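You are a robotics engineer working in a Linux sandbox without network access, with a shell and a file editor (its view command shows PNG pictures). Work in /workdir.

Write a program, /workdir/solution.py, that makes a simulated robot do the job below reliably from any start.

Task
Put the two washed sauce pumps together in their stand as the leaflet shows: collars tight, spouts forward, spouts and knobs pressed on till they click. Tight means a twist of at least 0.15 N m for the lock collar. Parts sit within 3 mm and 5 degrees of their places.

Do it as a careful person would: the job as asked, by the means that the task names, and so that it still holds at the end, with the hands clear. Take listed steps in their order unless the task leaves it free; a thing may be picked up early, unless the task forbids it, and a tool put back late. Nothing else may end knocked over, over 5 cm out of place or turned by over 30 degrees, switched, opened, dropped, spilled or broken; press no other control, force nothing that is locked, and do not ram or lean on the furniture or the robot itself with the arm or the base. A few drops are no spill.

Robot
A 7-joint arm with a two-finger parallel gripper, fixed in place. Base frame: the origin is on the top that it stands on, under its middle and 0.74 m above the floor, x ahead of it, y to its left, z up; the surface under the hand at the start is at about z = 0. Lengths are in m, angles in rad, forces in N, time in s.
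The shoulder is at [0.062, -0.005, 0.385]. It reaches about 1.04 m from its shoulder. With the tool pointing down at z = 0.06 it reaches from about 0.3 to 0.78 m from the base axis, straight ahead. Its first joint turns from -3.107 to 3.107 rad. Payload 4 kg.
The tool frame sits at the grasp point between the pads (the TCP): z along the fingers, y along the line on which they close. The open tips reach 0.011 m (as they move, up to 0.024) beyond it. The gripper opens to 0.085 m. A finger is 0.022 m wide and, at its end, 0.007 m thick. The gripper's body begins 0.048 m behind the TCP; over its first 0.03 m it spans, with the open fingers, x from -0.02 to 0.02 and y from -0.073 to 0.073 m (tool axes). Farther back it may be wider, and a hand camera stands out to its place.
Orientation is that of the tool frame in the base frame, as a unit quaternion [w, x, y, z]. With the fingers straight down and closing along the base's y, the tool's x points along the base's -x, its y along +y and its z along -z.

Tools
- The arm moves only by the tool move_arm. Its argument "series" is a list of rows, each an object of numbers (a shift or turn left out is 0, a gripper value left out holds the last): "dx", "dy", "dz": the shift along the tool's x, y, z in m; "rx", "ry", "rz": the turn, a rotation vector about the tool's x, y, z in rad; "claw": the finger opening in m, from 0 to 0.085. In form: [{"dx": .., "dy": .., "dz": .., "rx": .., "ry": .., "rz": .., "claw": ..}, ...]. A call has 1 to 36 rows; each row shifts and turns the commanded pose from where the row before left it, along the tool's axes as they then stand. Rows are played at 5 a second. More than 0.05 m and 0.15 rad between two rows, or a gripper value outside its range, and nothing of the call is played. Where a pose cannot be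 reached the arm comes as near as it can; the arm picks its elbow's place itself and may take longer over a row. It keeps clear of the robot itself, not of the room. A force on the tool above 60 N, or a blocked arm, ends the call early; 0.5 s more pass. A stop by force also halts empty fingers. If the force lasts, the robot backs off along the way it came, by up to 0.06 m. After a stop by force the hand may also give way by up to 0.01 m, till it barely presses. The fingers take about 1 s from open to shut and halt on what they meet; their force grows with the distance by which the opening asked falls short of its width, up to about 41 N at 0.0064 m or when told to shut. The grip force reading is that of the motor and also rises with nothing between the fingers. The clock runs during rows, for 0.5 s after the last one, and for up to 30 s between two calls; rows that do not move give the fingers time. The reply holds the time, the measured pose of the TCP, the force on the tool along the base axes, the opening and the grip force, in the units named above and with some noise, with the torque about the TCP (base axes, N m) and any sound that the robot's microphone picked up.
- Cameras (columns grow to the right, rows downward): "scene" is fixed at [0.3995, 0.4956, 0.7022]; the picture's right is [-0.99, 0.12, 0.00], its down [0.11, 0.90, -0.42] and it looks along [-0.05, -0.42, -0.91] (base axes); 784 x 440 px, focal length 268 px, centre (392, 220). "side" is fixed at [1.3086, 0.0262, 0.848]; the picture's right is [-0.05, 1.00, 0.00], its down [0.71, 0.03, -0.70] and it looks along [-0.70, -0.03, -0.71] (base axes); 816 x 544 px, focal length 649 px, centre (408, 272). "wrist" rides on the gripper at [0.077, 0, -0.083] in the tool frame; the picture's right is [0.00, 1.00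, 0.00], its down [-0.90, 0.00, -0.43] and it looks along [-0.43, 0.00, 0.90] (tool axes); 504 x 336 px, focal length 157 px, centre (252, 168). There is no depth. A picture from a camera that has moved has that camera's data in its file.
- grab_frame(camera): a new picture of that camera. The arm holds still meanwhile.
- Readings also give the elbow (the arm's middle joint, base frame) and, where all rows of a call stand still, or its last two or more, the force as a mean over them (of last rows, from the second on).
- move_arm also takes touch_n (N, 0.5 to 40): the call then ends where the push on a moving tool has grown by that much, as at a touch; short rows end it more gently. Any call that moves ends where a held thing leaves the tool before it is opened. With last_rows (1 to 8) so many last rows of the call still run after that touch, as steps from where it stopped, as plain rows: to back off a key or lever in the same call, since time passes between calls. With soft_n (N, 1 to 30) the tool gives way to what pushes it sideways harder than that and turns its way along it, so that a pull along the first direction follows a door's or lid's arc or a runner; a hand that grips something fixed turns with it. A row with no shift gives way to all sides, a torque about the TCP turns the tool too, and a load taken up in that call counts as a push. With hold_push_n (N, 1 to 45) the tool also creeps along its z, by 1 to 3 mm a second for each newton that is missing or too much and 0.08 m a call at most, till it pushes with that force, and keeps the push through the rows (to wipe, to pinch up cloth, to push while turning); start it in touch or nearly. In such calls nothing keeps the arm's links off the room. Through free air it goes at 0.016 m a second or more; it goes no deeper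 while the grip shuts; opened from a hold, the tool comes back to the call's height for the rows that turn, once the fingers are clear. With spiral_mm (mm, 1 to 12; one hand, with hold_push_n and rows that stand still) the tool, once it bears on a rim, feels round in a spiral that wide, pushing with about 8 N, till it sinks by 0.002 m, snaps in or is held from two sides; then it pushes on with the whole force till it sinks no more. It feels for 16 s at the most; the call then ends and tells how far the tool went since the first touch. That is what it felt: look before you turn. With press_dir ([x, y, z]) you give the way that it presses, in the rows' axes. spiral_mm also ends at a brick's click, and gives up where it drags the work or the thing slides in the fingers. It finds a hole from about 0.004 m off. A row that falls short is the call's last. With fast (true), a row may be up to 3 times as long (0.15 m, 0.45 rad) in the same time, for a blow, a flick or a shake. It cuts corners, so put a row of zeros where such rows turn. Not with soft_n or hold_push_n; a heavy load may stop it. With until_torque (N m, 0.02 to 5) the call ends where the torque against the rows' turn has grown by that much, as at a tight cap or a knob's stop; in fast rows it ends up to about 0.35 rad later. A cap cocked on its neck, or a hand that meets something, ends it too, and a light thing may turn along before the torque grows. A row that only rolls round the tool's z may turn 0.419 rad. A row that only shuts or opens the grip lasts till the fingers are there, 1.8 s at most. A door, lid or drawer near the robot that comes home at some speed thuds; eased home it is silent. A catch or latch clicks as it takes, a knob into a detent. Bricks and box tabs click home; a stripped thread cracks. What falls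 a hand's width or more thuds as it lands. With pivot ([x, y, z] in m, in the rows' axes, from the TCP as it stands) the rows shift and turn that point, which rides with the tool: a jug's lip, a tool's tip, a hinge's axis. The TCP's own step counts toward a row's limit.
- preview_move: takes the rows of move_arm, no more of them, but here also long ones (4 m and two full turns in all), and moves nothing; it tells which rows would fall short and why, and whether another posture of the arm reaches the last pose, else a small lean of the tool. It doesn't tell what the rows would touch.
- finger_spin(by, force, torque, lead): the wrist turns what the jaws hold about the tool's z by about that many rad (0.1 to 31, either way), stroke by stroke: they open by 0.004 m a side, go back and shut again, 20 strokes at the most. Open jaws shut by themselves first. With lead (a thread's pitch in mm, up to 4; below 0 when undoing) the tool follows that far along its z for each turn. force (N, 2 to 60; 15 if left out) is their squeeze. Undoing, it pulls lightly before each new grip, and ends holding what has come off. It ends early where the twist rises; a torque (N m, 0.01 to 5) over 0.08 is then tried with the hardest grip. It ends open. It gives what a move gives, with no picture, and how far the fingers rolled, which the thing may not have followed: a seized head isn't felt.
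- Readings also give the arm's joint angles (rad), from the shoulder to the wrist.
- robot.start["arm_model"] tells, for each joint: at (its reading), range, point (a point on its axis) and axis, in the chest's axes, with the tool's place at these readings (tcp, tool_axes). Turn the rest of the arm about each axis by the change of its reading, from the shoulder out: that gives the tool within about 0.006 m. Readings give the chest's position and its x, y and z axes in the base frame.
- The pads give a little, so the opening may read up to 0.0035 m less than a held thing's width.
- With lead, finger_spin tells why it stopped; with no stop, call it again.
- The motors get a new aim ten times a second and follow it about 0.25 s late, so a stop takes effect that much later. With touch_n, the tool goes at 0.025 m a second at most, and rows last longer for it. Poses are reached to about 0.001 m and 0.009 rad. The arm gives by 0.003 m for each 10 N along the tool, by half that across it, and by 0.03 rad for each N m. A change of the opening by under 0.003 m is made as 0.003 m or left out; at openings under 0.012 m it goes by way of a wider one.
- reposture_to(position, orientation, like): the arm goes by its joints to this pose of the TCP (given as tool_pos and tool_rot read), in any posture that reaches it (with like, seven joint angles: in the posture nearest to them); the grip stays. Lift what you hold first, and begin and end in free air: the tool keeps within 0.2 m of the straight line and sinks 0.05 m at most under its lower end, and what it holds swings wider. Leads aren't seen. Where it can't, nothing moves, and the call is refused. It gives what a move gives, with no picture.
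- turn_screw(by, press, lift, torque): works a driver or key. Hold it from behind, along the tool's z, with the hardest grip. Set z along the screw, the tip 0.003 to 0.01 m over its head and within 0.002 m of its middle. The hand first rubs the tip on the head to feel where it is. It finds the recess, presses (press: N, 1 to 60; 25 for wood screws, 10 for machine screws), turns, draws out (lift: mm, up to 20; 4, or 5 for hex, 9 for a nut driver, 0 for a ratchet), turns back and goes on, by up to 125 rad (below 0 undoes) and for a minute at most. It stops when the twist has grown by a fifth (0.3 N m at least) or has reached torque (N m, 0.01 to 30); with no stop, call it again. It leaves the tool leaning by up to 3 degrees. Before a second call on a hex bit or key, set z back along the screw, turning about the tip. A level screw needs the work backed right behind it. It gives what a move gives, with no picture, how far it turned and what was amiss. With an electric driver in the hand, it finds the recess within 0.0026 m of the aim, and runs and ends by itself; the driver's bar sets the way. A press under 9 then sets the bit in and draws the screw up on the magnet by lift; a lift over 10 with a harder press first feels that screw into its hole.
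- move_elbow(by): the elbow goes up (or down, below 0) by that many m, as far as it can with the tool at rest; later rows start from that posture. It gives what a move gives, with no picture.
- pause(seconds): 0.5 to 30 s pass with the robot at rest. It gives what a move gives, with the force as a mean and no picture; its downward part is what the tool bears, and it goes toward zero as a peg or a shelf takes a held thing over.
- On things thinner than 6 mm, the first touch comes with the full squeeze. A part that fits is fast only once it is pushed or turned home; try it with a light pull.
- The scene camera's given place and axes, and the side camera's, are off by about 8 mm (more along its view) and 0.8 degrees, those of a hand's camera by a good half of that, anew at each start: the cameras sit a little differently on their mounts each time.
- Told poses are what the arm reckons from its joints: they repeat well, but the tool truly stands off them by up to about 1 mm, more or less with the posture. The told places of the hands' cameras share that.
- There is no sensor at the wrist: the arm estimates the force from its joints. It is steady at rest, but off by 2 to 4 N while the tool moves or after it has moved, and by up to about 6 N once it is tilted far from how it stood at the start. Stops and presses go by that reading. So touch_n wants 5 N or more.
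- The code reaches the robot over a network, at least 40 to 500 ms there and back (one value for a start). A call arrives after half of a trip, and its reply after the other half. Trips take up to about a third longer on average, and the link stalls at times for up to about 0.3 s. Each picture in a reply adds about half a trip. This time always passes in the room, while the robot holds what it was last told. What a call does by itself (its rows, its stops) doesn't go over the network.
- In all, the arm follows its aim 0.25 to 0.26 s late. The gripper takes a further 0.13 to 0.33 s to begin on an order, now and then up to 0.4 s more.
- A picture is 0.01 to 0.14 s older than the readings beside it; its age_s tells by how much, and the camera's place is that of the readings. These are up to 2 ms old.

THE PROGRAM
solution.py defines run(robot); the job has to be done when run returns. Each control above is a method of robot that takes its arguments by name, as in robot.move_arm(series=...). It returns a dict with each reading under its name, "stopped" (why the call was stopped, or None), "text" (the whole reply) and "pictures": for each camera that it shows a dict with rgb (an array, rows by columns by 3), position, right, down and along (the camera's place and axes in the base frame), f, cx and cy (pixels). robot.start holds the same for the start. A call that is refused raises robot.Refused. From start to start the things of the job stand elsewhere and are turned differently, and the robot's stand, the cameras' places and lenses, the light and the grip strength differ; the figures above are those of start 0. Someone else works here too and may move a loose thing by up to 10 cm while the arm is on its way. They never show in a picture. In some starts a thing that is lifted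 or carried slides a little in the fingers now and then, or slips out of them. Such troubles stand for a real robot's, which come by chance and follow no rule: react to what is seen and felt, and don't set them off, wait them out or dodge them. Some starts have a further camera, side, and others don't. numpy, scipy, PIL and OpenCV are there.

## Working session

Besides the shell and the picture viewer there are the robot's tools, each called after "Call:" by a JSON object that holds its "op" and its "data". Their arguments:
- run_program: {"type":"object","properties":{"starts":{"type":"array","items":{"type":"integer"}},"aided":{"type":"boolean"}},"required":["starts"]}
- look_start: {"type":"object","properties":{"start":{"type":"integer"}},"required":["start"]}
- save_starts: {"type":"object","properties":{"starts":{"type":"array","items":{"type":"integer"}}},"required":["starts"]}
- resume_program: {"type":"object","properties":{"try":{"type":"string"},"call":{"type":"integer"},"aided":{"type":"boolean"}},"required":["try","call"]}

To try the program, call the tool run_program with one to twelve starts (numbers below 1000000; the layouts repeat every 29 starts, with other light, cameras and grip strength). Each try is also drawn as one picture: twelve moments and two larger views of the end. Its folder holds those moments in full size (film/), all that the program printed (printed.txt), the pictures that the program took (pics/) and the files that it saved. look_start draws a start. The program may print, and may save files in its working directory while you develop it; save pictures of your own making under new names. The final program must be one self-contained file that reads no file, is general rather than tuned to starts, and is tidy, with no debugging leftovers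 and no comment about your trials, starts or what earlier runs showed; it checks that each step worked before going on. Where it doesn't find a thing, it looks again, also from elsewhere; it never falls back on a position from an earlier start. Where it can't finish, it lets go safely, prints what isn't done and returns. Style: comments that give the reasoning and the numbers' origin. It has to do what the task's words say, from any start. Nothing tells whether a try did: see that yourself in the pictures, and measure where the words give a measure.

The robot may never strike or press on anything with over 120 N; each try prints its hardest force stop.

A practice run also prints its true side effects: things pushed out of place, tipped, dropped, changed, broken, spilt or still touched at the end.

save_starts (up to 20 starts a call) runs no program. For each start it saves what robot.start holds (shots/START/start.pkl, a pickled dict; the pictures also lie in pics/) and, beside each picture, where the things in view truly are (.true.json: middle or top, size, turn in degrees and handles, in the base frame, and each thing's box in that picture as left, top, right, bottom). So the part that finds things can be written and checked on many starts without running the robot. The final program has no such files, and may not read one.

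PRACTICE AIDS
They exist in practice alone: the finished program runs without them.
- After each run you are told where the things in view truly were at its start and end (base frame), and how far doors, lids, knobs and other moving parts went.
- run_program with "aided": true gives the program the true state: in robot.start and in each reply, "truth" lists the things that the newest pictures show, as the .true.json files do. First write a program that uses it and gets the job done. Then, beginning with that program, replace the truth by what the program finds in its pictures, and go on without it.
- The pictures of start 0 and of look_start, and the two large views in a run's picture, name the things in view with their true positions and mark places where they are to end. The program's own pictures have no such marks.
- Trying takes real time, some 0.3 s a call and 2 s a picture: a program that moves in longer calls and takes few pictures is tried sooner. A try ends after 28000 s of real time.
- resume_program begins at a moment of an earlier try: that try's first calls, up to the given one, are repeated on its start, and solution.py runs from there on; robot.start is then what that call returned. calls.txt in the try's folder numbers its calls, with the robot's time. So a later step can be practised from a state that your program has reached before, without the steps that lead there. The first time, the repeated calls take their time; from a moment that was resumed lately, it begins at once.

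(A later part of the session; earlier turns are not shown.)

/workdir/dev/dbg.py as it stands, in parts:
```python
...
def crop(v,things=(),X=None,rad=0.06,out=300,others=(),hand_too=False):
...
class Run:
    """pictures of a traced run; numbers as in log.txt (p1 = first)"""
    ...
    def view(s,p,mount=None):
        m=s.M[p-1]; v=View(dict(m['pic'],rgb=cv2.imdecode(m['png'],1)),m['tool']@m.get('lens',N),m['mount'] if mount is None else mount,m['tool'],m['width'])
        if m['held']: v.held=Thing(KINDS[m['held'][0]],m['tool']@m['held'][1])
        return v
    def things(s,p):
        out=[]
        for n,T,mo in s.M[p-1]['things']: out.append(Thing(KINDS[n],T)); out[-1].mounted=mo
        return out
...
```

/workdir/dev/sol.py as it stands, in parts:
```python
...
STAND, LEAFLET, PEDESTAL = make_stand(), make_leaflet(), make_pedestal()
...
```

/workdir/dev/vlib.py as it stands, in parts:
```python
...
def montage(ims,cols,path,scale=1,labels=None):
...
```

View /tmp/a.png

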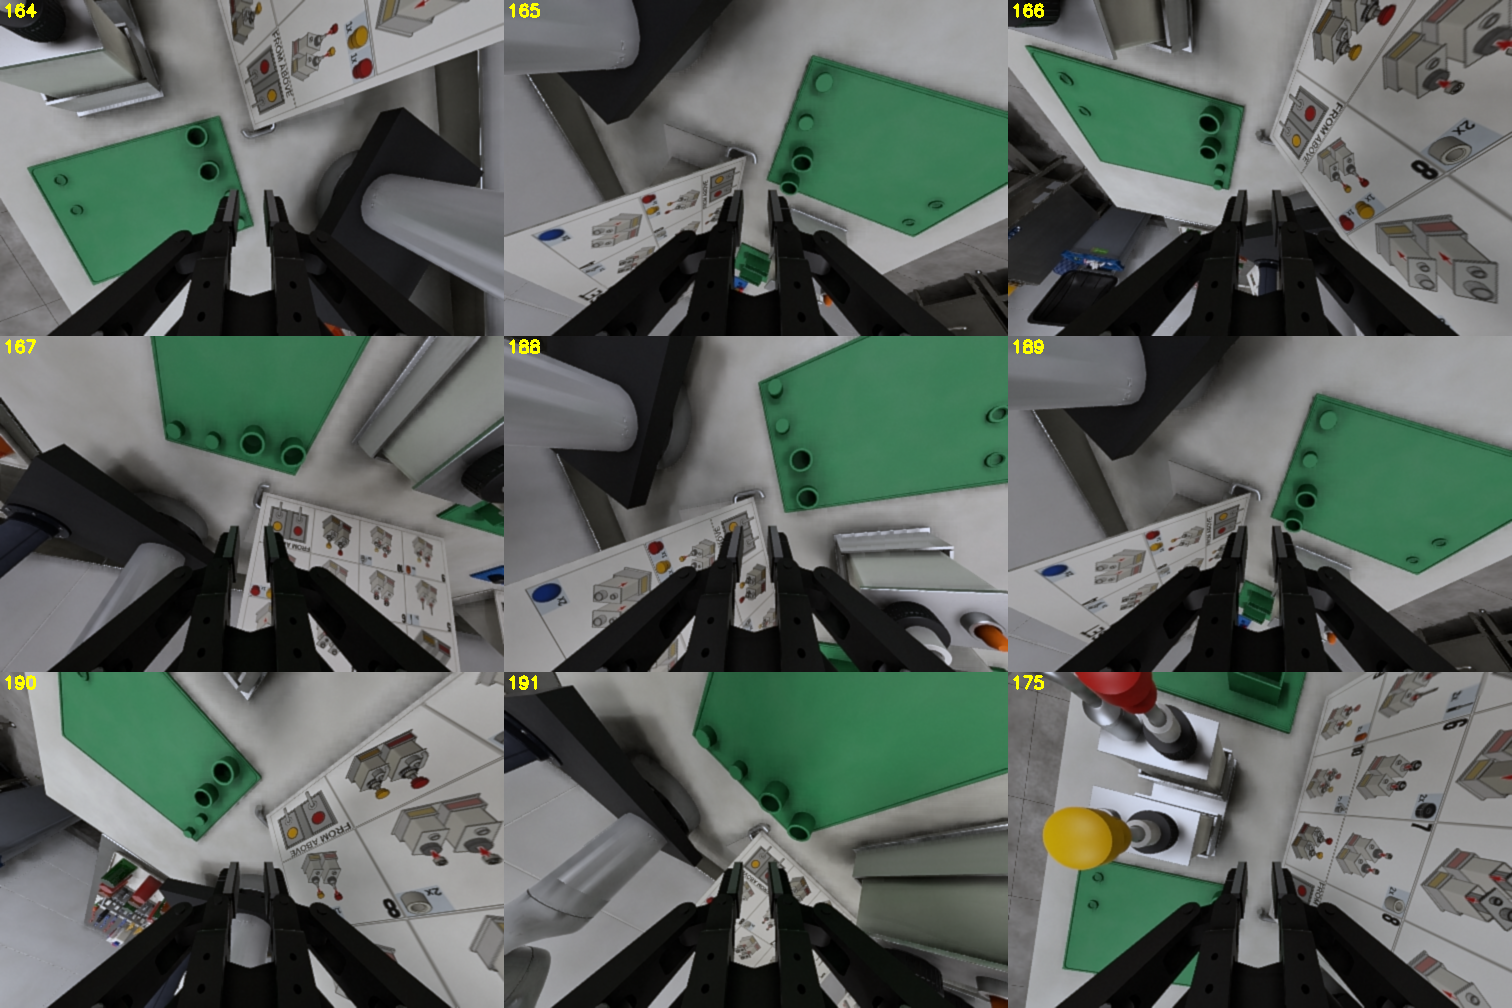

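View /tmp/b.png

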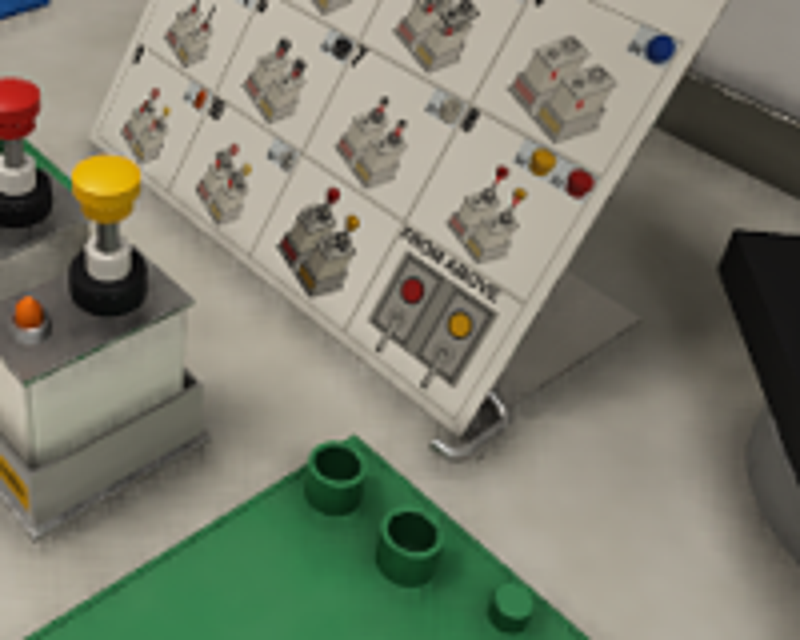

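```bash
cd /workdir && cat src/g_find.py src/h_survey.py
```

```text
# ---------------------------------------------------------------------------
# Finding things anywhere on the table.
# ---------------------------------------------------------------------------

class Sweep:
    """Pictures laid onto level planes over a patch of the table. What lies in such a plane
    falls onto the same cells from every point of view; the rest is smeared out."""

    def __init__(self, views, frame, low, high, cell):
        self.views, self.frame, self.low, self.cell = views, frame, np.array(low), cell
        self.size = tuple(np.ceil((np.array(high) - low) / cell).astype(int))
        x, y = np.meshgrid(*(np.arange(n) * cell for n in self.size))
        self.x, self.y = (x + low[0]).astype(np.float32), (y + low[1]).astype(np.float32)
        self.layers = {}

    def _laid(self, z, source):
        """Each picture's source on the plane, with a weight that favours near, steep sight."""
        to_frame = np.array([[self.cell, 0, self.low[0]], [0, self.cell, self.low[1]],
                             [0, 0, z], [0, 0, 1]])
        for view in self.views:
            lens = np.array([[view.f, 0, view.centre[0]], [0, view.f, view.centre[1]], [0, 0, 1]])
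            H = lens @ (inv(view.T) @ self.frame @ to_frame)[:3]
            eye = apply(inv(self.frame), view.T[:3, 3]).tolist()
            rise = eye[2] - z
            weight = rise ** 4 / ((self.x - eye[0]) ** 2 + (self.y - eye[1]) ** 2 + rise ** 2) ** 3
            ahead = cv2.warpPerspective(view.clear(), H, self.size, flags=cv2.WARP_INVERSE_MAP)
            depth = (inv(view.T) @ self.frame)[2].tolist()
            weight *= ahead * (depth[0] * self.x + depth[1] * self.y + depth[2] * z + depth[3] > 0)
            yield weight, cv2.warpPerspective(source(view), H, self.size, borderMode=cv2.BORDER_REPLICATE,
                                              flags=cv2.WARP_INVERSE_MAP | cv2.INTER_LINEAR)

    def colour(self, name, z):
        total, weights = 0, 0.05
        for weight, mask in self._laid(z, lambda view: view.mask(name)):
            total, weights = total + weight * mask, weights + weight
        return total / weights

    def edges(self, level, heading):
        """Evidence of an edge in a plane (levels are 6 mm apart) along one of 12 headings."""
        if level not in self.layers:
            total, weights = 0, 0.3
            for weight, image in self._laid(level * 6 * MM, lambda view: view.image):
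                gx, gy = (cv2.Sobel(image, -1, *order, ksize=1) for order in ((1, 0), (0, 1)))
                xx, yy, xy = (cv2.transform(v, np.ones((1, 3))) for v in (gx * gx, gy * gy, gx * gy))
                # Twice the gradient's angle, so that dark on light counts like light on dark.
                # It saturates at 25 grey levels, and clutter of all headings cancels out.
                scale = weight / (xx + yy + 25 ** 2)
                total, weights = total + np.dstack([(yy - xx) * scale, -2 * xy * scale]), weights + weight
            self.layers[level] = cv2.GaussianBlur(total / weights[..., None], (0, 0), 0.6)
        if (level, heading) not in self.layers:
            twice = 2 * heading * np.pi / 12
            along = np.array([[np.cos(twice), np.sin(twice)]])
            self.layers[level, heading] = cv2.transform(self.layers[level], along)
        return self.layers[level, heading]

    def match(self, kind, T):
        """For each cell, how well the kind's edges fit with the pose T moved there."""
        eye = apply(inv(T), EZ * 5)
        P, tangent, _ = kind.edges(eye, T[2, :3])
        shown = ~kind.hides(P, eye)
        P, tangent = apply(T, P[shown]), unit(tangent[shown]) @ T[:3, :3].T
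        level = np.abs(tangent[:, 2]) < 0.7
        keys = np.c_[P[:, :2] / self.cell, P[:, 2] / (6 * MM),
                     np.arctan2(tangent[:, 1], tangent[:, 0]) * 12 / np.pi][level].round().astype(int)
        keys = keys[::max(1, len(keys) // 70)]
        total = np.zeros(self.size[::-1], np.float32)
        for x, y, z, heading in keys:
            there = np.s_[max(y, 0):min(y, 0) or None, max(x, 0):min(x, 0) or None]
            here = np.s_[max(-y, 0):min(-y, 0) or None, max(-x, 0):min(-x, 0) or None]
            total[here] += self.edges(max(z, 0), heading % 12)[there]
        return total / len(keys)

    def place(self, row, column):
        return self.frame @ flat(self.x[row, column], self.y[row, column])

    def best(self, kind, T, headings, count=1, bonus=0.0):
        """Scores and poses of the best matches, with the pose T turned to any of these headings.
        bonus is added to each cell's score."""
        score, which = np.full(self.size[::-1], -9.0), np.zeros(self.size[::-1])
        for heading in headings:
            match = self.match(kind, flat(0, 0, 0, heading) @ T) + bonus
            which[match > score] = heading
            score = np.maximum(score, match)
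        rows, columns = np.nonzero(score == cv2.dilate(score, np.ones((7, 7))))
        cells = sorted(zip(rows, columns), key=lambda cell: -score[cell])[:count]
        return [(score[cell], self.place(*cell) @ flat(0, 0, 0, which[cell]) @ T) for cell in cells]

    def covers(self, point):
        cell = (apply(inv(self.frame), point)[:2] - self.low) / self.cell
        return (cell > 0).all() and (cell < self.size).all()

    def only_near(self, x, y, radius):
        return np.where(np.hypot(self.x - x, self.y - y) < radius, 0, -5)


def resting(kind, down, ground=0.0):
    """The kind lying with that side down, its middle over the origin."""
    R = between(down, -EZ) if down[2] < 0.99 else rot(np.pi * EX)
    middle = R @ kind.middle
    return pose((-middle[0], -middle[1], ground - (kind.points @ R[2]).min()), R)


# The mats' middles in the frame of the stand (x forward). They may lie some cm off these.
MAT_PLACES = {PARTS_MAT: (0.0, 0.245), JAR_MAT: (0.0, -0.235)}


def find_bench(views):
    """The stand's frame, roughly, from the two green mats at its sides; and the share of the
    less visible mat that shows."""
    sweep = Sweep(views, np.eye(4), (-0.6, -1.1), (1.2, 1.1), 0.01)
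    green = (sweep.colour('green', MAT_TOP) > 0.2).astype(np.float32)
    x, y = np.meshgrid(*[np.arange(-45, 46) * 0.01] * 2)
    best = (-1, None, 0)
    for yaw in np.arange(0, 360, 5) * DEG:
        ahead, left = np.cos(yaw) * x + np.sin(yaw) * y, np.cos(yaw) * y - np.sin(yaw) * x
        shares = []
        for place in MAT_PLACES.values():
            mat = (np.abs(ahead - place[0]) < MAT_HALF[0]) & (np.abs(left - place[1]) < MAT_HALF[1])
            shares.append(cv2.filter2D(green, -1, (mat / mat.sum()).astype(np.float32),
                                       borderType=cv2.BORDER_CONSTANT))
        # The stand faces the table's front, and so away from the robot.
        score = (shares[0] + shares[1]) * (np.cos(yaw) * sweep.x + np.sin(yaw) * sweep.y > 0)
        cell = np.unravel_index(score.argmax(), score.shape)
        if score[cell] > best[0]:
            best = (score[cell], sweep.place(*cell) @ flat(0, 0, 0, yaw), min(s[cell] for s in shares))
    return best[1:]


def find_fixtures(views, frame, mount):
    """The stand, the two mats and the leaflet. The camera's mount is fitted along with them."""
    sweep = Sweep(views, frame, (-0.5, -0.5), (0.25, 0.5), 4 * MM)
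    headings = np.arange(-12, 12.1, 1.5) * DEG
    fixtures = [Thing(kind, sweep.best(kind, np.eye(4), headings, 1, sweep.only_near(*at, 0.09))[0][1], views)
                for kind, at in {STAND: (0, 0), **MAT_PLACES}.items()]
    calibrate(mount, fixtures, fixtures, (8, 6, 5, 4, 4, 3, 3, 2, 2, 2, 1.5, 1.5))
    # The leaflet stands behind the stand and leans back by 31 degrees. Its foot can be mistaken
    # for other lines, so each guess is checked by all four edges in the board's own plane.
    sweep = Sweep(views, fixtures[0].T, (-0.55, -0.45), (0, 0.45), 4 * MM)
    behind, leaning = sweep.only_near(-0.24, 0, 0.16), up(6 * MM) @ turn(EY, 59 * DEG)
    guesses = [guess for heading in headings for guess in sweep.best(LEAFLET, leaning, [heading], 3, behind)]
    boards = []
    for _, T in sorted(guesses, key=lambda guess: -guess[0])[:30]:
        plane = Sweep(views, T, (-0.32, -0.36), (0.02, 0.36), 4 * MM)
        boards += plane.best(LEAFLET, np.eye(4), [0], 1, np.where(np.abs(plane.x) < 5 * MM, 0, -5))
    boards = [Thing(LEAFLET, T, views) for _, T in sorted(boards, key=lambda board: -board[0])[:6]]
    for board in boards:
        fit(board, views, fixtures, spread(20, 2, 1, 3), (6, 6) + COARSE)
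    return fixtures + [max(boards, key=lambda board: support(board, views, fixtures)[0])]


def find_blue_mat(views, stand):
    """The nearest thing of the job next door, in a list; an empty one if it isn't there."""
    sweep = Sweep(views, stand.T, (-0.45, -0.75), (0.1, -0.35), 4 * MM)
    blue = cv2.blur(sweep.colour('blue', MAT_TOP), (60, 30))
    mat = Thing(BLUE_MAT, sweep.best(BLUE_MAT, np.eye(4), np.arange(-9, 10, 1.5) * DEG, 1, 2 * blue)[0][1])
    fit(mat, views, [], spread(5, 0.1, 0.1, 2), COARSE)
    return [mat] * (paint(mat, views, [], 'blue') > 0.25)


def ground_under(P, things, margin=0.0):
    """The height of the table under points, or of a mat if they are that far within its edge."""
    height = np.zeros(np.shape(P)[:-1])
    for mat in things:
        if mat.kind in MAT_PLACES:
            height[(np.abs(apply(inv(mat.T), P)[..., :2]) < MAT_HALF - margin).all(-1)] = MAT_TOP
    return height


def float_of(thing, others):
    """How far a thing is above the table and the mats; below 0 if it reaches into them."""
    P = apply(thing.T, thing.kind.points)
    return (P[:, 2] - ground_under(P, others, 2.5 * MM)).min()


def distance_between(a, b):
    return b.kind.distance(apply(inv(b.T) @ a.T, a.kind.points)).min()


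def overlap(a, b):
    """How deep two things reach into each other; below 0 if they are apart."""
    span = norm(a.middle - b.middle)
    if span > a.kind.radius + b.kind.radius + 0.01:
        return -0.01
    # Two that lie in the same place have no face within the other.
    return max(-distance_between(a, b), -distance_between(b, a), min(a.kind.radius, b.kind.radius) * 0.7 - span)


def belief(thing, views, others):
    """How well pictures bear out a thing, by its edges and by its colour (0 to 1)."""
    edges, share = support(thing, views, others)
    edges *= min(2 * share, 1)
    if thing.kind is RING and tilt_of(thing.T) > 60 * DEG:
        # Any two lines, such as those of a shadow, may pass for the ends of a lying ring.
        edges = min(edges, 2 * flank_support(thing, views, others))
    if thing.kind.colour is None:
        # Steel and white plastic mirror a little of a mat, but are never mostly green.
        return edges * min(2 - 2 * paint(thing, views, others, 'green'), 1)
    return np.sqrt(edges * max(paint(thing, views, others, thing.kind.colour), 0))


def believed(kind):
    """The least rating that counts. A part that is there gets 0.45 to 0.85, and a chance fit on
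    other things seldom over 0.4. For the steel parts, with their faint outlines, both are lower."""
    return 0.36 if kind in (COVER, PLUNGER, SPOUT) else 0.41


def turned(kind, T, R):
    """A pose after a rotation, in the base's axes, about the kind's middle."""
    middle = apply(T, kind.middle)
    return pose(middle, R) @ pose(-middle) @ T


def nearest_rest(thing, rests):
    """Of these directions in a thing's frame, the one that points down most; in the base's axes."""
    return thing.T[:3, :3] @ max(rests, key=lambda rest: -thing.T[2, :3] @ rest)


def square_up(thing):
    """Give a round thing the spin in which its y axis is level. A ring has no top or bottom."""
    if thing.kind is BALL:
        thing.T = pose(thing.middle - BALL.middle)
    if thing.kind is RING and thing.T[2, 2] < 0:
        thing.T = turned(RING, thing.T, rot(np.pi * thing.T[:3, 0]))
    if thing.kind.turns == 0:
        thing.T = thing.T @ turn(EZ, np.arctan2(-thing.T[2, 1], -thing.T[2, 0]))


def lay_down(thing, others):
    """Let a thing sink and tip, in small steps, until it rests on the table and the mats."""
    for _ in range(5):
        P, centre = apply(thing.T, thing.kind.points), apply(thing.T, thing.kind.weight)
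        rates = np.c_[np.ones(len(P)), np.cross(P - centre, EZ)[:, :2]]
        rise, *tip = linprog((1, 0, 0), -rates, P[:, 2] - ground_under(P, others, 2 * MM),
                             bounds=[(None, None)] + [(-5 * DEG, 5 * DEG)] * 2).x
        thing.T = pose(centre + rise * EZ, rot((*tip, 0))) @ pose(-centre) @ thing.T
        if norm(tip) < DEG:
            return


def refine(thing, views, others):
    """Fit a loose thing, and give the belief in it. A small or thin one shows its height and lean
    only roughly; they are known from the way it rests, unless it clearly leans on something."""
    kind, planar = thing.kind, spread(6, 0.1, 0.1, 10)
    square_up(thing)
    level = Thing(kind, thing.T)
    fit(thing, views, others, spread(6, 4, 8, 10), COARSE)
    rating, thing.level = belief(thing, views, others), False
    if kind.radius < 30 * MM:
        level.T = turned(kind, level.T, between(nearest_rest(level, kind.rests + kind.falls), -EZ))
        P = apply(level.T, kind.points)
        ground = ground_under([thing.middle], others)[0] if P[:, 2].min() < 0.05 else PLATE_TOP
        level.T[2, 3] += ground - P[:, 2].min()
        fit(level, views, others, planar, COARSE)
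    elif kind is SPOUT and tilt_of(level.T) > 60 * DEG and level.middle[2] < 0.05:
        for _ in range(2):
            lay_down(level, others)
            fit(level, views, others, planar, COARSE)
    elif kind is SPOUT:
        fit(level, views, others, spread(1.5, 1, 1, 5), COARSE)
    else:
        level = None
    if level and float_of(level, others) > -1.5 * MM and belief(level, views, others) > rating - 0.05:
        thing.T, thing.level, rating = level.T, True, max(rating, belief(level, views, others))
    square_up(thing)
    return rating


def swivelled(kind, seat, views, others):
    """The pose on a seat that the pictures bear out best; a spout may point any way there."""
    if kind is not SPOUT or tilt_of(seat) > 10 * DEG:
        return seat
    things = [Thing(kind, seat @ turn(EZ, angle * DEG)) for angle in range(0, 360, 10)]
    for thing in things:
        fit(thing, views, others, spread(1, 0.7, 0.5, 6), (4, 2))
    best = max(things, key=lambda thing: belief(thing, views, others))
    fit(best, views, others, spread(1, 0.7, 0.5, 6))
    return best.T


def rate(kind, poses, views, others, rests):
    """Fit a thing from each of these poses, and from the twins of the best. Gives those that are
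    upright or near one of the rests, with their ratings, the best first. A pose that only a fall brings
    about needs more proof."""
    def rated(T):
        thing = Thing(kind, T, views)
        rating = refine(thing, views, others)
        usual, unusual = (nearest_rest(thing, some)[2] for some in (kind.rests, rests))
        return rating - 0.06 * (unusual < usual) - 0.05 * (kind.radius < 30 * MM and not thing.level), thing

    found = sorted(map(rated, poses), key=lambda sighting: -sighting[0])
    found += [rated(turned(kind, thing.T, rot(np.pi * thing.T[:3, :3] @ axis)))
              for _, thing in found[:4] for axis in kind.twins]
    found = [(rating, thing) for rating, thing in found if nearest_rest(thing, rests + [-EZ])[2] < -0.69]
    return sorted(found, key=lambda sighting: -sighting[0])


def guess(kind, sweep, others, bonus, ground, rests):
    """Poses in which the pictures may show a thing of that kind."""
    # A spout is little more than a bent line, and many other lines match it as well.
    guesses, count = [], 14 if kind is SPOUT else 6
    for down in rests:
        T = resting(kind, down, ground)
        # Headings so close that the outline moves by 5 mm from one to the next.
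        turns = kind.turns if abs(down[2]) > 0.99 else 1
        headings = np.arange(0, 2 * np.pi / turns, 5 * MM / kind.radius) if turns else [0]
        coloured = sweep.colour(kind.colour, apply(T, kind.middle)[2]) if kind.colour else 0
        found = sweep.best(kind, T, headings, count, bonus + coloured)
        # The best two of each way to rest are always tried.
        guesses += [(score + (k < 2), T) for k, (score, T) in enumerate(found) if score > 0.1]
    poses = [T for _, T in sorted(guesses, key=lambda guess: -guess[0])[:2 * count + 2]]
    # Thin, shiny parts that stand in their seats on the mat show little in a level plane.
    for mat in others:
        if mat.kind is PARTS_MAT and ground < 0.05:
            seats = [mat.T @ flat(x * MM, y * MM, MAT_TOP) for x, y in SEATS.get(kind, ())]
            poses += [swivelled(kind, T, sweep.views, others) for T in seats if sweep.covers(T[:3, 3])]
    return poses


def find_parts(sweep, known, wanted, fallen=False, ground=MAT_TOP / 2, hints=()):
    """Up to the wanted number of each kind, lying at about that height beside the known things.
    hints are further poses to try."""
    found = []
    # What lies on a blue mat belongs to another job.
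    size = round(0.05 / sweep.cell)
    foreign = cv2.blur(sweep.colour('blue', MAT_TOP), (size, size)) > 0.25
    for kind, count in wanted.items():
        others = known + found
        taken = np.uint8(foreign & (kind not in (JAR, COVER)))
        for other in others:
            P = apply(inv(sweep.frame) @ other.T, other.kind.points)
            if other.kind not in (LEAFLET, PEDESTAL):
                P = P[np.abs(P[:, 2] - ground - 20 * MM) < 8 * MM]
            if len(P) and other.kind not in (*MAT_PLACES, SURROUNDINGS, COVER if ground > 0.05 else None):
                hull = cv2.convexHull(np.int32((P[:, :2] - sweep.low) / sweep.cell))
                cv2.fillConvexPoly(taken, hull, 1)
        rests = kind.rests + kind.falls * fallen
        hinted = [swivelled(kind, T, sweep.views, others) for T in hints]
        poses = guess(kind, sweep, others, -5.0 * taken, ground, rests)
        for rating, thing in rate(kind, poses + hinted, sweep.views, others, rests):
            # A part that is still at a hinted pose may well be on a peg or a rod.
            stayed = any(norm(thing.middle - apply(T, kind.middle)) < 6 * MM for T in hinted)
            solid = [t for t in known + found if t.kind not in (*MAT_PLACES, BLUE_MAT)]
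            if count and rating > believed(kind) and (stayed or (
                    all(overlap(thing, t) < min(5 * MM, kind.radius / 5) for t in solid)
                    and -7 * MM < float_of(thing, others) < ground + 8 * MM)):
                found.append(thing)
                count -= 1
    return found


# ---------------------------------------------------------------------------
# The survey: one look over the whole bench.
# ---------------------------------------------------------------------------

# The patch of the table that the job takes up, in the stand's frame.
BENCH = (-0.33, -0.56), (0.27, 0.58)


def locate_bench(room):
    """The stand's frame, roughly: from the first pictures, or else by looking round."""
    arm = room.arm
    views = [View(picture, told_pose(picture), np.zeros(6), *((arm.T, arm.width) if name == 'wrist' else ()))
             for name, picture in arm.robot.start['pictures'].items()]
    arm.follow([shifted(arm.T, EZ * max(0.34 - arm.T[2, 3], 0.01))], 0.085)
    for bearing in (0, 30, -30, None):
        frame, share = find_bench(views)
        if share > 0.3:
            return frame
        if bearing is not None:
            views.append(room.look_at(rot(bearing * DEG * EZ) @ EX * 0.5, 0.45))
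    raise Trouble('the two green mats were not found')


def look_over(room, frame, distance):
    """Two rows of pictures, a fifth of a metre apart, so that each spot shows in several."""
    ys = np.linspace(-0.42, 0.42, 5) * (-1 if apply(inv(frame), room.arm.T[:3, 3])[1] > 0 else 1)
    stops = [(0.08, y, EX) for y in ys] + [(-0.13, y, EY * np.sign(y + 0.01)) for y in ys[::-1]]
    views = []
    for x, y, lean in stops:
        with contextlib.suppress(Trouble):
            views.append(room.look_at(apply(frame, (x, y, 0)), distance, frame[:3, :3] @ (EZ + 0.35 * lean)))
    return views


def missing_parts(room):
    return {kind: count - len(room.of(kind)) for kind, count in KIT.items() if len(room.of(kind)) < count}


def search_bench(room, frame, views, fallen=False):
    """Add the parts that are still missing, where these pictures show them."""
    sweep = Sweep(views, frame, *BENCH, 3 * MM)
    room.things += find_parts(sweep, room.others(), missing_parts(room), fallen)


def read_labels(stand, views):
    """Turn the stand's frame to face the way that its labels do; gives the y of the bay with the
    red label. The labels are 80 by 20 mm, halfway up the bays' front walls."""
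    def share(colour, x, y):
        P = apply(stand.T, [(x * 63.5 * MM, (y * BAY_PITCH / 2 + along) * MM, z * MM)
                            for along in range(-24, 25, 4) for z in range(18, 35, 4)])
        shown = [(view, P[view.shows(P, [stand])]) for view in views]
        return max([view.at(view.mask(colour), view.project(Q)[None]).mean() for view, Q in shown
                    if len(Q) > 20], default=0)

    readings = {(x, y): share('red', x, y) + max(share('yellow', x, -y), share('orange', x, -y))
                for x in (1, -1) for y in (1, -1)}
    x, y = max(readings, key=readings.get)
    if readings[x, y] < 0.25:
        return None
    stand.T = stand.T @ turn(EZ, np.pi * (x < 0))
    return x * y * BAY_PITCH / 2 * MM


def survey(room):
    """Find everything, and which bay is for ketchup."""
    # Until the things are known, the hand keeps above the tallest, the leaflet (0.27 m).
    room.things, room.floor = [Thing(PEDESTAL, np.eye(4))], 0.285
    frame = locate_bench(room)
    surroundings = Thing(SURROUNDINGS, frame)
    room.things.append(surroundings)
    views = look_over(room, frame, 0.39)
    find_pads(views)
    fixtures = find_fixtures(views, frame, room.arm.mount)
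    if min(support(thing, views, fixtures)[0] for thing in fixtures) < 0.33:
        views += look_over(room, fixtures[0].T, 0.45)
        fixtures = find_fixtures(views, frame, room.arm.mount)
    stand = fixtures[0]
    surroundings.T = stand.T
    room.things += fixtures + find_blue_mat(views, stand)
    search_bench(room, stand.T, views)
    # A part that wasn't found may be in the way; a jar or a plunger is up to 0.15 m high.
    room.floor = 0.15 * bool(missing_parts(room))
    # Near pictures with the hand turned all round lay bare how the camera is mounted.
    start = room.arm.chart()
    rolls = np.array([60, 140, 220, 300])[::1 if start[3] < np.pi else -1] * DEG
    bearing = to_chart(pose(stand.middle, DOWN))[1]
    near = []
    for roll in rolls:
        side = rot((bearing + roll) * EZ) @ -EX
        near.append(room.look_at(stand.middle, 0.19, EZ + 0.4 * side, target=stand, side=side))
    near.append(room.look_at(stand.middle, 0.22, stand.T[:3, :3] @ (EZ + EX), target=stand))
    level = fixtures[:3] + [t for t in room.things if t.kind in (COLLAR, RING) and tilt_of(t.T) < DEG]
    for thing in level:
        thing.views = views + near
    calibrate(room.arm.mount, level, room.things, COARSE + (1.5, 1.5))
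    ketchup = read_labels(stand, near)
    if ketchup is None:
        near.append(room.look_at(stand.middle, 0.22, stand.T[:3, :3] @ (EZ - EX), target=stand))
        ketchup = read_labels(stand, near + views)
    if ketchup is None:
        raise Trouble("the stand's labels could not be read")
    if missing_parts(room):
        search_bench(room, stand.T, look_over(room, stand.T, 0.28))
    room.ketchup, room.floor = ketchup, 0.0
```

```bash
cd /workdir && cat src/i_grasp.py
```

```text
# ---------------------------------------------------------------------------
# Choosing a grip that suits both where a part lies and where it is to go.
# ---------------------------------------------------------------------------

SPINS = np.arange(24) * 15 * DEG
# The hand comes in and backs off along its axis by this much, and lifts a part by that much:
# enough to draw a cover out of its holder, which is 33 mm deep.
BACK_OFF, LIFT = 55 * MM, 45 * MM
# A part waits this far above its host while the camera looks past it.
HOVER = 35 * MM


@dataclasses.dataclass(eq=False)
class Place:
    """Where a part is to be set down: a pose in the frame of its host."""

    host: Thing
    offset: np.ndarray
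    entry: float = 0.0    # from how far above that pose the two can touch
    play: float = 0.0     # the room to each side on the way in; 0 on open ground
    slack: float = 0.0    # how far above that pose the part may be let go
    beyond: float = 4 * MM  # how far the hand aims past it; that is enough to make a touch of 7 N
    guide: Thing = None   # a rod that the part has to be threaded on first
    firm: bool = False    # whether only the kind's first hold will do
    onward: float = 0.0   # if the part only waits here: the cost of the rest of the way
    goals: tuple = ()     # and the places that it may go on to

    @property
    def T(self):
        return self.host.T @ self.offset

    @property
    def shallow(self):
        return 5 * MM < self.entry < 10 * MM

    def after(self, motion, **changes):
        return dataclasses.replace(self, offset=self.offset @ motion, **changes)


def likenesses(kind):
    """The turns of a part, in its own frame, that change nothing."""
    return [turn(EZ, angle) for angle in SPINS[::24 // (kind.turns or 24)]]


def apart(thing, T):
    """How far a thing's middle is from where a pose would put it, and by what angle it is off."""
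    return (norm(thing.middle - apply(T, thing.kind.middle)),
            min(gap(T @ like, thing.T)[1] for like in likenesses(thing.kind)))


def alike(kind, T):
    """All poses that a part may be taken to have: a ball has no axis, and a ring no top."""
    poses = [T @ like for like in likenesses(kind)]
    if kind is BALL:
        poses += [turned(kind, P, rot(lean * DEG * P[:3, 1])) for P in poses for lean in (-40, -20, 20, 40)]
    if kind is RING and tilt_of(T) > 60 * DEG:
        poses += [turned(kind, P, rot(np.pi * P[:3, 0])) for P in poses]
    return np.array(poses)


def backed(T, by):
    return T @ up(-by)


class Grips:
    """All ways to hold a kind: tool poses in its frame, their holds, and what speaks against each.
    For a cramped spot they are tried in finer steps, and out to the very edge of the pads."""

    def __init__(self, kind, cramped):
        self.kind, self.fitting, rows = kind, {}, []
        pitches = np.arange(0, 360, 5) * DEG if cramped else SPINS
        for hold in kind.holds:
            a, b, width, closing, cost = hold
            axis, length, tip = unit(b - a), norm(b - a), tip_reach(width)
            if closing is None:
                sides = [rot(axis * spin) @ EY for spin in (SPINS if kind.turns else SPINS[:1])]
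            else:
                sides = [closing, -closing]
            # What is thin and lies low has to be pinched by a corner of the pads: the steps are finer.
            thin = 5 * MM < width < 25 * MM and kind is not PLUNGER
            asides = (0, -4, 4, -6, 6, -8, 8) if thin else (0, -7, 7)
            depths = np.arange(-3, 13, 1.5) if thin else (-6, -3, 0, 3, 5, 7, 10, 14)
            # Rubber still holds a round thing a millimetre short of its widest place.
            brink = 3.5 * MM * (cramped and thin and closing is None)
            asides += (-10, 10, -11.5, 11.5) * bool(brink)
            for pitch, aside, deep in itertools.product(pitches, asides, depths):
                # The hold's line in the plane of the pads, which are 22 mm wide and 37 mm long.
                middle = np.array([aside * MM, 0, tip - deep * MM])
                line = middle + np.outer(np.linspace(-0.5, 0.5, 21) * length, rot(-pitch * EY) @ -EZ)
                line = line[(np.abs(line[:, 0]) < 11 * MM + brink) & (line[:, 2] < tip + brink)
                            & (line[:, 2] > tip - 37 * MM)]
                contact = length * len(line) / 21
                if contact < min(5 * MM, 0.99 * length):
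                    continue
                margin = min(11 * MM - abs(line[:, 0].mean()), tip - line[:, 2].mean())
                if margin + brink < 2.4 * MM:
                    continue
                against = (cost + 2.5 * max(1 - contact / min(length, 14 * MM), 0)
                           + 2.5 * max(1 - margin / (6 * MM), 0) + 0.03 * abs(aside))
                for y in sides:
                    R = np.array([np.cross(y, -axis), y, -axis]).T @ rot(pitch * EY)
                    rows.append((pose((a + b) / 2 - R @ middle, R), hold, against))
        self.T, self.cost = np.array([row[0] for row in rows]), np.array([row[2] for row in rows])
        self.holds = [row[1] for row in rows]
        self.width = np.array([hold[2] for hold in self.holds])
        self.firm = np.array([hold is kind.holds[0] for hold in self.holds])

    def room(self, k, gap, back=0.0):
        """How far the part is from the hand, opened by gap on each side and backed off."""
        if (k, gap, back) not in self.fitting:
            P = apply(inv(backed(self.T[k], back)), self.kind.points)
            self.fitting[k, gap, back] = hand(round((self.width[k] + 2 * gap) / MM)).distance(P).min()
        return self.fitting[k, gap, back]


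grips_of = functools.lru_cache(maxsize=None)(Grips)


# Balls that lie within the hand (x, y, z, radius): a quick way to rule out most poses.
HAND_CORE = np.array([(0, 0, -139, 47), (0, 0, -258, 58), (0, 0, -67, 23), (0, 46, -67, 23), (0, -46, -67, 23),
                      (85, 0, -95, 16), (60, 29, -150, 20), (60, -29, -150, 20), (-45, 0, -95, 15)]) * MM


def awkwardness(tools, width, rise, obstacles):
    """What speaks against tool poses that have to be reached from that much higher up."""
    lean = 1 + tools[..., 2, 2]
    # The fingers' lowest corner has to stay above the table; at 80 degrees of lean the hand does not.
    low = (tools[..., 2, 3] + tools[..., 2, 2] * tip_reach(width) - np.abs(tools[..., 2, 0]) * 11 * MM
           - np.abs(tools[..., 2, 1]) * (width / 2 + 10 * MM))
    low -= ground_under(tools[..., :3, 3] + tools[..., :3, 2] * tip_reach(width)[:, None], obstacles.things)
    cost = np.where((low < MM) | (lean > 0.85), np.inf, 6 * lean)
    there = tools[np.isfinite(cost)]
    raised, back = there.copy(), there.copy()
    raised[:, 2, 3] += rise
    back[:, :3, 3] -= BACK_OFF * there[:, :3, 2]
    cost[np.isfinite(cost)] += np.max([strain(T) for T in (there, raised, back)], 0)
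    for *centre, radius in HAND_CORE:
        P = tools[np.isfinite(cost)][:, :3] @ (*centre, 1)
        hit = np.minimum(P[:, 2], obstacles.from_wall(P)) < radius
        hit |= np.isfinite(obstacles.tree.query(P, distance_upper_bound=radius)[0])
        cost[np.isfinite(cost)] += np.where(hit, np.inf, 0)
    return cost


def place_costs(grips, place, obstacles, usable=True):
    """What speaks against each grip at a place."""
    usable = usable & (grips.firm | (not place.firm))
    cost = np.full(len(grips.T), np.inf)
    cost[usable] = place.onward + awkwardness(shifted(place.T, EZ * place.slack) @ grips.T[usable],
                                              grips.width[usable], place.entry + HOVER, obstacles)
    return cost


def free_gap(grips, k, tool, obstacles, gaps, rise=0.0):
    """The widest of these gaps beside a part with which the hand is free at a pose and on its
    way to or from there; None if there is none."""
    width = grips.width[k]

    def free(T, opening, needed):
        return obstacles.hand_room(T, opening, enough=needed + MM) >= needed

    if not all(free(shifted(tool, EZ * h), width, 1.2 * MM) for h in np.arange(0, rise + MM, 15 * MM)):
        return None
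    for gap in gaps:
        gap = min(gap, (0.085 - width) / 2)
        if free(tool, width + gap, 1.2 * MM) and all(
                free(backed(tool, back), width + 2 * gap, (1.2 + 50 * back) * MM)
                and grips.room(k, gap, back) > min(gap - MM, 2 * MM) for back in np.arange(4) * BACK_OFF / 3):
            return gap
    return None


PICK_GAPS, RELEASE_GAPS = (11 * MM, 7 * MM, 4 * MM), (6 * MM, 3 * MM)


@dataclasses.dataclass
class Plan:
    """One grip that takes a part from where it lies to a place."""

    cost: float
    hold: tuple
    part: np.ndarray    # the pose that the part is taken to have
    tool: np.ndarray    # the tool's pose on it
    opening: float      # of the fingers, as they come in
    release: float      # and as they leave
    wish: Place         # the place as it was asked for
    place: Place        # the same, turned as suits the grip


def plans(room, thing, wishes, lift=LIFT, start=None, along=None):
    """Ways to lift a thing and bring it to any of these places in one grip, the easiest first.
    start is a pose to reckon from instead of its present one, along a thing that goes with it."""
    kind, grips, obstacles = thing.kind, grips_of(thing.kind, thing.cramped), room.obstacles(thing, along)
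    parts = alike(kind, thing.T if start is None else start)
    places = [wish.after(like) for wish in wishes for like in likenesses(kind)]
    if not places:
        return
    # All else being equal, the hand should have to turn but little from where it is.
    pick_cost = np.array([awkwardness(tools, grips.width, lift, obstacles)
                          + 0.1 * (3 - np.sum(tools[:, :3, :3] * room.arm.T[:3, :3], (1, 2)))
                          for tools in (part @ grips.T for part in parts)])
    place_cost = np.array([place_costs(grips, place, obstacles, np.isfinite(pick_cost.min(0))) for place in places])
    for place, cost in zip(places, place_cost):
        # The camera should see the host, with no tall neighbour in between.
        if place.play:
            mouth = apply(place.T, EZ * (place.entry + 2 * MM))
            eyes = (place.T @ grips.T[np.isfinite(cost)])[:, :3] @ (*LENS, 1) + EZ * (place.entry + HOVER)
            for other in room.others(thing, place.host, place.guide):
                if other.mounted and norm(other.middle - mouth) < 0.15:
                    back = inv(other.T)
                    cost[np.isfinite(cost)] += 1.5 * other.kind.hides(apply(back, eyes), apply(back, mouth), 0)
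    pick_order, place_order = pick_cost.argsort(0), place_cost.argsort(0)
    near_pick = obstacles.around(parts[0, :3, 3], 0.52)

    @functools.lru_cache(maxsize=None)
    def pick_gap(k, i):
        return free_gap(grips, k, parts[i] @ grips.T[k], near_pick, PICK_GAPS, lift)

    @functools.lru_cache(maxsize=None)
    def release_gap(k, j):
        tool = shifted(places[j].T, EZ * places[j].slack) @ grips.T[k]
        return free_gap(grips, k, tool, obstacles, RELEASE_GAPS, places[j].entry + HOVER)

    def enter(k, a, b):
        if a < len(parts) and b < len(places):
            cost = grips.cost[k] + pick_cost[pick_order[a, k], k] + place_cost[place_order[b, k], k]
            if np.isfinite(cost):
                heapq.heappush(queue, (cost, k, a, b, False))

    # The costly checks are made only for the most promising grip at a time.
    queue = []
    for k in range(len(grips.T)):
        enter(k, 0, 0)
    for _ in range(12000):
        if not queue:
            return
        cost, k, a, b, checked = heapq.heappop(queue)
        i, j = pick_order[a, k], place_order[b, k]
        if checked:
            openings = grips.width[k] + 2 * np.array([pick_gap(k, i), release_gap(k, j)])
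            pick, over = (T @ grips.T[k] for T in (parts[i], shifted(places[j].T, EZ * (places[j].entry + HOVER))))
            if not lift or route(to_chart(shifted(pick, EZ * lift)), over, obstacles, grips.width[k],
                                 (kind, inv(grips.T[k]))):
                yield Plan(cost, grips.holds[k], parts[i], pick, *openings,
                           wishes[j * len(wishes) // len(places)], places[j])
            enter(k, a + 1, b)
        elif grips.room(k, 0.6 * MM) < 0:
            continue
        elif pick_gap(k, i) is None:
            enter(k, a + 1, b)
        elif release_gap(k, j) is None:
            enter(k, a, b + 1)
        else:
            narrow = max(PICK_GAPS[0] - pick_gap(k, i), 0) + max(RELEASE_GAPS[0] - release_gap(k, j), 0)
            heapq.heappush(queue, (cost + 0.2 * narrow / MM, k, a, b, True))


# Setting a part down and taking it anew costs as much as a rather awkward grip.
REGRIP = 5


def leading_to(room, thing, rests, goals):
    """Those of the rests from which one grip seems to take a thing to any of the goals, each
    with the cost of that."""
    kind, grips, obstacles = thing.kind, grips_of(thing.kind, thing.cramped), room.obstacles(thing)
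    ahead = np.min([place_costs(grips, goal.after(like), obstacles) + grips.cost
                    for goal in goals for like in likenesses(kind)], 0, initial=np.inf)
    usable = np.isfinite(ahead)
    for rest in rests if usable.any() else ():
        tools = alike(kind, rest.T)[:, None] @ grips.T[usable]
        cost = awkwardness(tools, grips.width[usable], LIFT, obstacles) + ahead[usable]
        if np.isfinite(cost).any():
            yield dataclasses.replace(rest, onward=rest.onward + REGRIP + cost.min(), goals=goals)


def sure_plans(room, thing, places):
    """A few plans for each of the places, but for a rest only if the way on is really free.
    Nothing is gained by setting a thing down much as it lies already."""
    places = [place for place in places
              if not place.goals or np.any(np.array(apart(thing, place.T)) > (0.04, 14 * DEG))]
    for _ in range(14):
        some = list(itertools.islice(plans(room, thing, places), 3))
        if not some:
            return
        wish = some[0].wish
        places.remove(wish)
        if not wish.goals or next(plans(room, thing, wish.goals, start=wish.T), None):
            yield from (plan for plan in some if plan.wish is wish)


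def open_places(room, thing, down):
    """Where a thing may be set down for a new grip: the roomiest spot on each mat, and a roomy
    one on the bare table that is in easy reach."""
    kind, others, stand = thing.kind, room.others(thing), room.of(STAND)[0]
    rest = resting(kind, np.array(down, float))
    wide = norm(apply(rest, kind.points)[:, :2]).max()
    headings = SPINS[:1] if kind.turns == 0 and abs(down[2]) > 0.99 else SPINS[::2]
    points = np.vstack([apply(t.T, t.kind.points) for t in others])
    places = []
    for host in [t for t in others if t.kind in MAT_PLACES] + [stand]:
        # In steps of 20 mm; on the table they end well short of its front edge and of other jobs.
        xs, ys, z = (range(-9, 9), range(-22, 24), 0.0) if host is stand else (range(-4, 6), range(-3, 4), MAT_TOP)
        spots = np.array([(0.02 * x, 0.02 * y, z) for x in xs for y in ys])
        world = apply(host.T, spots)[:, :2]
        clear = cKDTree(points[points[:, 2] > z + 2 * MM, :2]).query(world)[0] - wide
        best = np.argmax(np.minimum(clear, 0.05) - 0.15 * np.abs(norm(world) - 0.48) if host is stand else clear)
        places += [Place(host, flat(*spots[best], heading) @ rest, slack=2 * MM * (kind.radius < 30 * MM),
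                         onward=float(host is stand)) for heading in headings if clear[best] > 8 * MM]
    return places


def peg_places(room):
    """A spout can't stand; it waits on one of the mat's pegs, which are 13 mm high."""
    mat = room.of(PARTS_MAT)[0]
    return [Place(mat, flat(x * MM, y * MM, MAT_TOP, heading), 13 * MM, 0.9 * MM, 2.5 * MM)
            for x, y in SPOUT_PEGS for heading in SPINS]


def vacant(room, thing, places):
    """Those of the places where the thing would be clear of all but its host."""
    return [place for place in places
            if all(overlap(Thing(thing.kind, place.T), other) < -3 * MM
                   for other in room.others(thing, place.host) if not (other.kind is VALVE and other.mounted))]


def all_rests(room, thing):
    """Everywhere that a thing can wait, in any way that it can lie."""
    rests = [rest for down in thing.kind.rests + thing.kind.falls for rest in open_places(room, thing, down)]
    return rests + (vacant(room, thing, peg_places(room)) if thing.kind is SPOUT else [])
```

```bash
cd /workdir && grep -n -A22 "^LEAFLET\|def leaflet" src/c_models.py | head -60; grep -n -B14 -A26 "^SPOUT = " src/c_models.py; sed -n 1,168p src/b_shape.py | grep -n -A45 "^class Kind"
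```

```text
(no output)
```

```bash
cd /workdir && cat > dev/t50.py <<'E'
from dbg import *
r=Run('041_start1001')
ims=[]
for p in (164,165,166,167,188,189,190,191):
    v=r.view(p)
    ims.append(crop(v,[t for t in r.things(p) if t.kind is LEAFLET],np.array([0.275,0.015,0.01]),0.07,330))
montage(ims,4,'/tmp/a.png',labels=[str(p) for p in (164,165,166,167,188,189,190,191)])
L=[t for t in r.things(190) if t.kind is LEAFLET][0]; print(L.T)
E
dev/py t50.py; sed -n '/^988/,/^995/p' runs/041_start1001/moves.txt;  sed -n '/^984/,/^988/p' runs/041_start1001/moves.txt
```

```text
[[ 0.35906063 -0.70806914  0.60804076  0.43314835]
 [ 0.36422286  0.70613477  0.6072194  -0.15919844]
 [-0.85931203  0.00343376  0.51144016  0.00612663]
 [ 0.          0.          0.          1.        ]]
988 1366.5 move_arm 24  [272.5 0.6 106.9] F [0.5, 1.1, 1.8] M [-0.05, 0.01, -0.04] w0.0 e [0.38, 0.08, 0.65] j [2.2, 0.8, 0.9, -1.0]  stopped in row 5: the held thing left the tool; the commanded pose is  
989 1367.9 move_arm 1  [272.4 0.8 106.8] F [0.8, 0.4, 1.9] M [0.0, 0.0, -0.15] w20.0 e [0.38, 0.08, 0.65] j [2.2, 0.8, 0.9, -1.0]   
991 1371.3 move_arm 13  [278.7 77.5 194.1] F [0.1, 1.2, 1.9] M [-0.14, -0.06, 0.1] w20.0 e [0.2, 0.08, 0.77] j [2.3, 0.5, 0.7, -2.2]   
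992 1372.3 pause 0 {'seconds': 0.5} [278.6 77.5 194.1] F [0.0, 1.2, 1.8] M [-0.15, -0.06, 0.11] w20.0 e [0.2, 0.08, 0.77] j [2.3, 0.5, 0.7, -2.2]   
995 1379.0 move_arm 29  [265.2 90.9 190.2] F [-0.3, 1.8, 0.6] M [-0.41, 0.06, 0.11] w20.0 e [0.33, -0.01, 0.71] j [2.3, 0.9, 1.1, 0.8]   
984 1361.8 move_arm 1  [197.8 16.9 31.7] F [1.1, 0.3, 0.6] M [-0.21, 0.23, 0.13] w51.6 e [0.43, 0.05, 0.57] j [2.3, 1.1, 0.7, -0.8]   
985 1363.2 move_arm 1  [198.1 17.0 31.9] F [0.7, 0.6, 1.5] M [-0.19, 0.18, 0.12] w29.9 e [0.43, 0.05, 0.57] j [2.3, 1.1, 0.7, -0.8]   
986 1364.8 move_arm 5  [198.6 16.9 77.1] F [0.7, 0.9, 0.3] M [-0.4, 0.12, 0.07] w29.9 e [0.41, 0.03, 0.61] j [2.4, 1.0, 0.8, -0.7]   
988 1366.5 move_arm 24  [272.5 0.6 106.9] F [0.5, 1.1, 1.8] M [-0.05, 0.01, -0.04] w0.0 e [0.38, 0.08, 0.65] j [2.2, 0.8, 0.9, -1.0]  stopped in row 5: the held thing left the tool; the commanded pose is  
```

View /tmp/a.png

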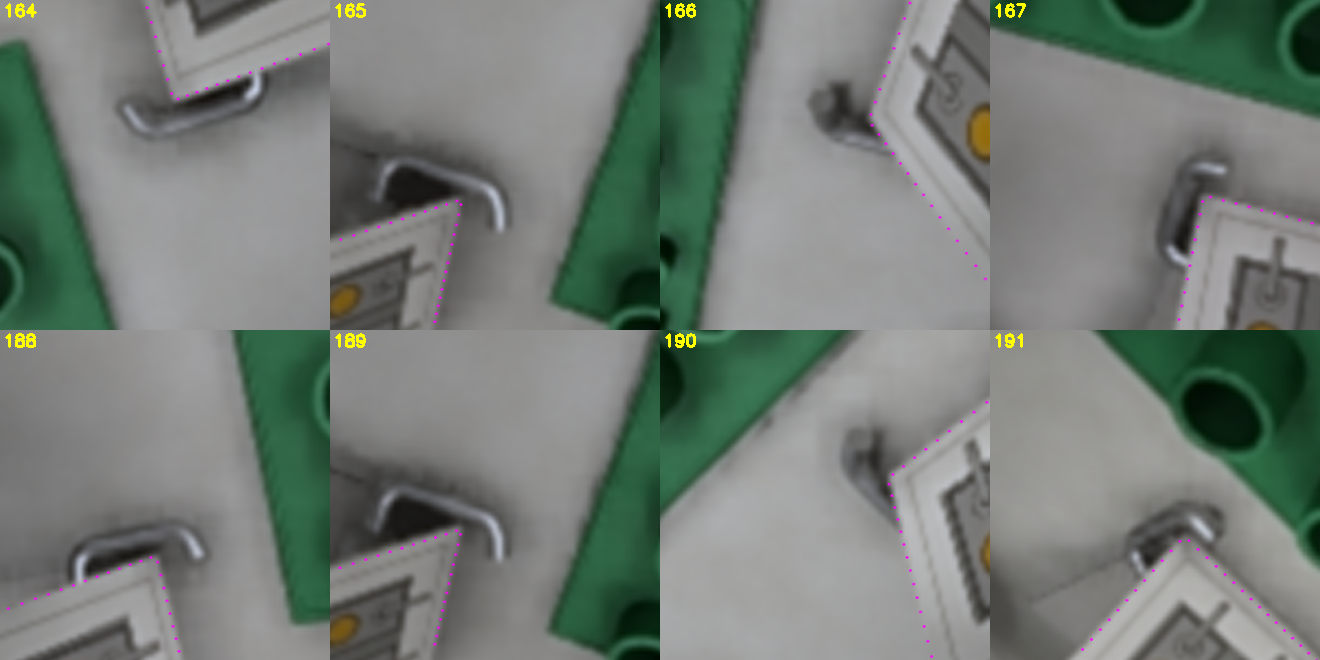

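```bash
cd /workdir && for d in runs/03[1-9]_* runs/04*; do n=$(grep -c slipped $d/printed.txt 2>/dev/null); o=$(grep -v "slipped" $d/printed.txt | tr '\n' '|' | cut -c1-170); echo "$(basename $d) slips=$n $o"; done | grep -v "slips=0 Both pumps are assembled.|$"; ls -d runs/03[1-9]_* runs/04* | wc -l
```

```text
031_start162 slips=0 Trying again, as a pose was out of reach.|Trying again, as the spout is not forward and clicked on.|Trying again, as the spout is not forward and clicked on.|Both pumps a
031_start164 slips=1 Both pumps are assembled.|
031_start186 slips=2 Trying again, as a pose was out of reach.|Trying again, as the spout is not forward and clicked on.|Trying again, as the spout is not forward and clicked on.|Trying again
032_start189 slips=0 12.0 [ 0.712  0.255  0.667  1.632  2.976 -1.307  2.18 ] |Traceback (most recent call last):|  File "solution.py", line 997, in call|    return getattr(self.robot, control
033_start189 slips=0 there [ 0.262  0.323  0.084  1.812 -0.154  0.209 -1.   ]|19.1 [ 0.316  0.323  0.154  1.815  2.883 -0.209  2.234] |flipped 21.4 [ 0.386  0.564  0.471  1.492  2.869 -1.152 
034_start167 slips=0 Trying again, as the fingers missed the part.|Both pumps are assembled.|
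034_start170 slips=1 Trying again, as the cover would not go in.|Trying again, as the cover would not go in.|Trying again, as the cover is no longer where it was.|Trying again, as the cover w
034_start189 slips=0 Trying again, as no cover was found.|Stopped, as no cover was found. Not done: cover in place (yellow knob pump), ball in place (red knob pump), ball in place (yellow kno
035_start170 slips=2 Both pumps are assembled.|
035_start171 slips=2 Both pumps are assembled.|
035_start173 slips=0 Trying again, as the ring is no longer where it was.|Trying again, as the arm's joints would run into their stops.|Trying again, as the ring was moved.|Trying again, as t
035_start182 slips=0 Trying again, as the fingers missed the part.|Both pumps are assembled.|
036_start173 slips=0 Trying again, as the arm's joints would run into their stops.|Both pumps are assembled.|
036_start191 slips=0 Trying again, as the fingers missed the part.|Trying again, as the hand met something on its way in.|Trying again, as the spout was moved.|Trying again, as the spout was 
036_start194 slips=0 Trying again, as the fingers missed the part.|Both pumps are assembled.|
037_start176 slips=0 Trying again, as the arm was stopped (stopped in row 4: the force on the tool passed its limit at 60 N (the readings are from after the stop); the commanded pose is now t
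037_start177 slips=1 Both pumps are assembled.|
037_start181 slips=1 Both pumps are assembled.|
037_start183 slips=1 Trying again, as no grip on the jar was found.|Trying again, as no grip on the jar was found.|Trying again, as no grip on the jar was found.|Trying again, as no grip on t
037_start185 slips=3 Both pumps are assembled.|
038_start176 slips=1 Both pumps are assembled.|
038_start183 slips=0 Trying again, as the knob did not click.|Both pumps are assembled.|
038_start188 slips=1 Both pumps are assembled.|
038_start192 slips=0 Trying again, as the cover was moved.|Both pumps are assembled.|
039_start215 slips=2 Both pumps are assembled.|
040_start1001 slips=1 Trying again, as the spout is not forward and clicked on.|Both pumps are assembled.|
040_start1002 slips=1 Both pumps are assembled.|
040_start1003 slips=0 Trying again, as the hand met something on its way in.|Both pumps are assembled.|
040_start1005 slips=2 Both pumps are assembled.|
040_start1007 slips=0 Trying again, as the arm's joints would run into their stops.|Both pumps are assembled.|
041_start1001 slips=3 Trying again, as no spout was found.|Stopped, as no spout was found. Not done: spout forward and pressed on (yellow knob pump), centred at the end (red knob pump), centre
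041_start1002 slips=1 Trying again, as the spout is no longer where it was.|Both pumps are assembled.|
041_start1007 slips=1 Trying again, as the spout does not sit right.|Both pumps are assembled.|
041_start232 slips=1 Both pumps are assembled.|
67
```

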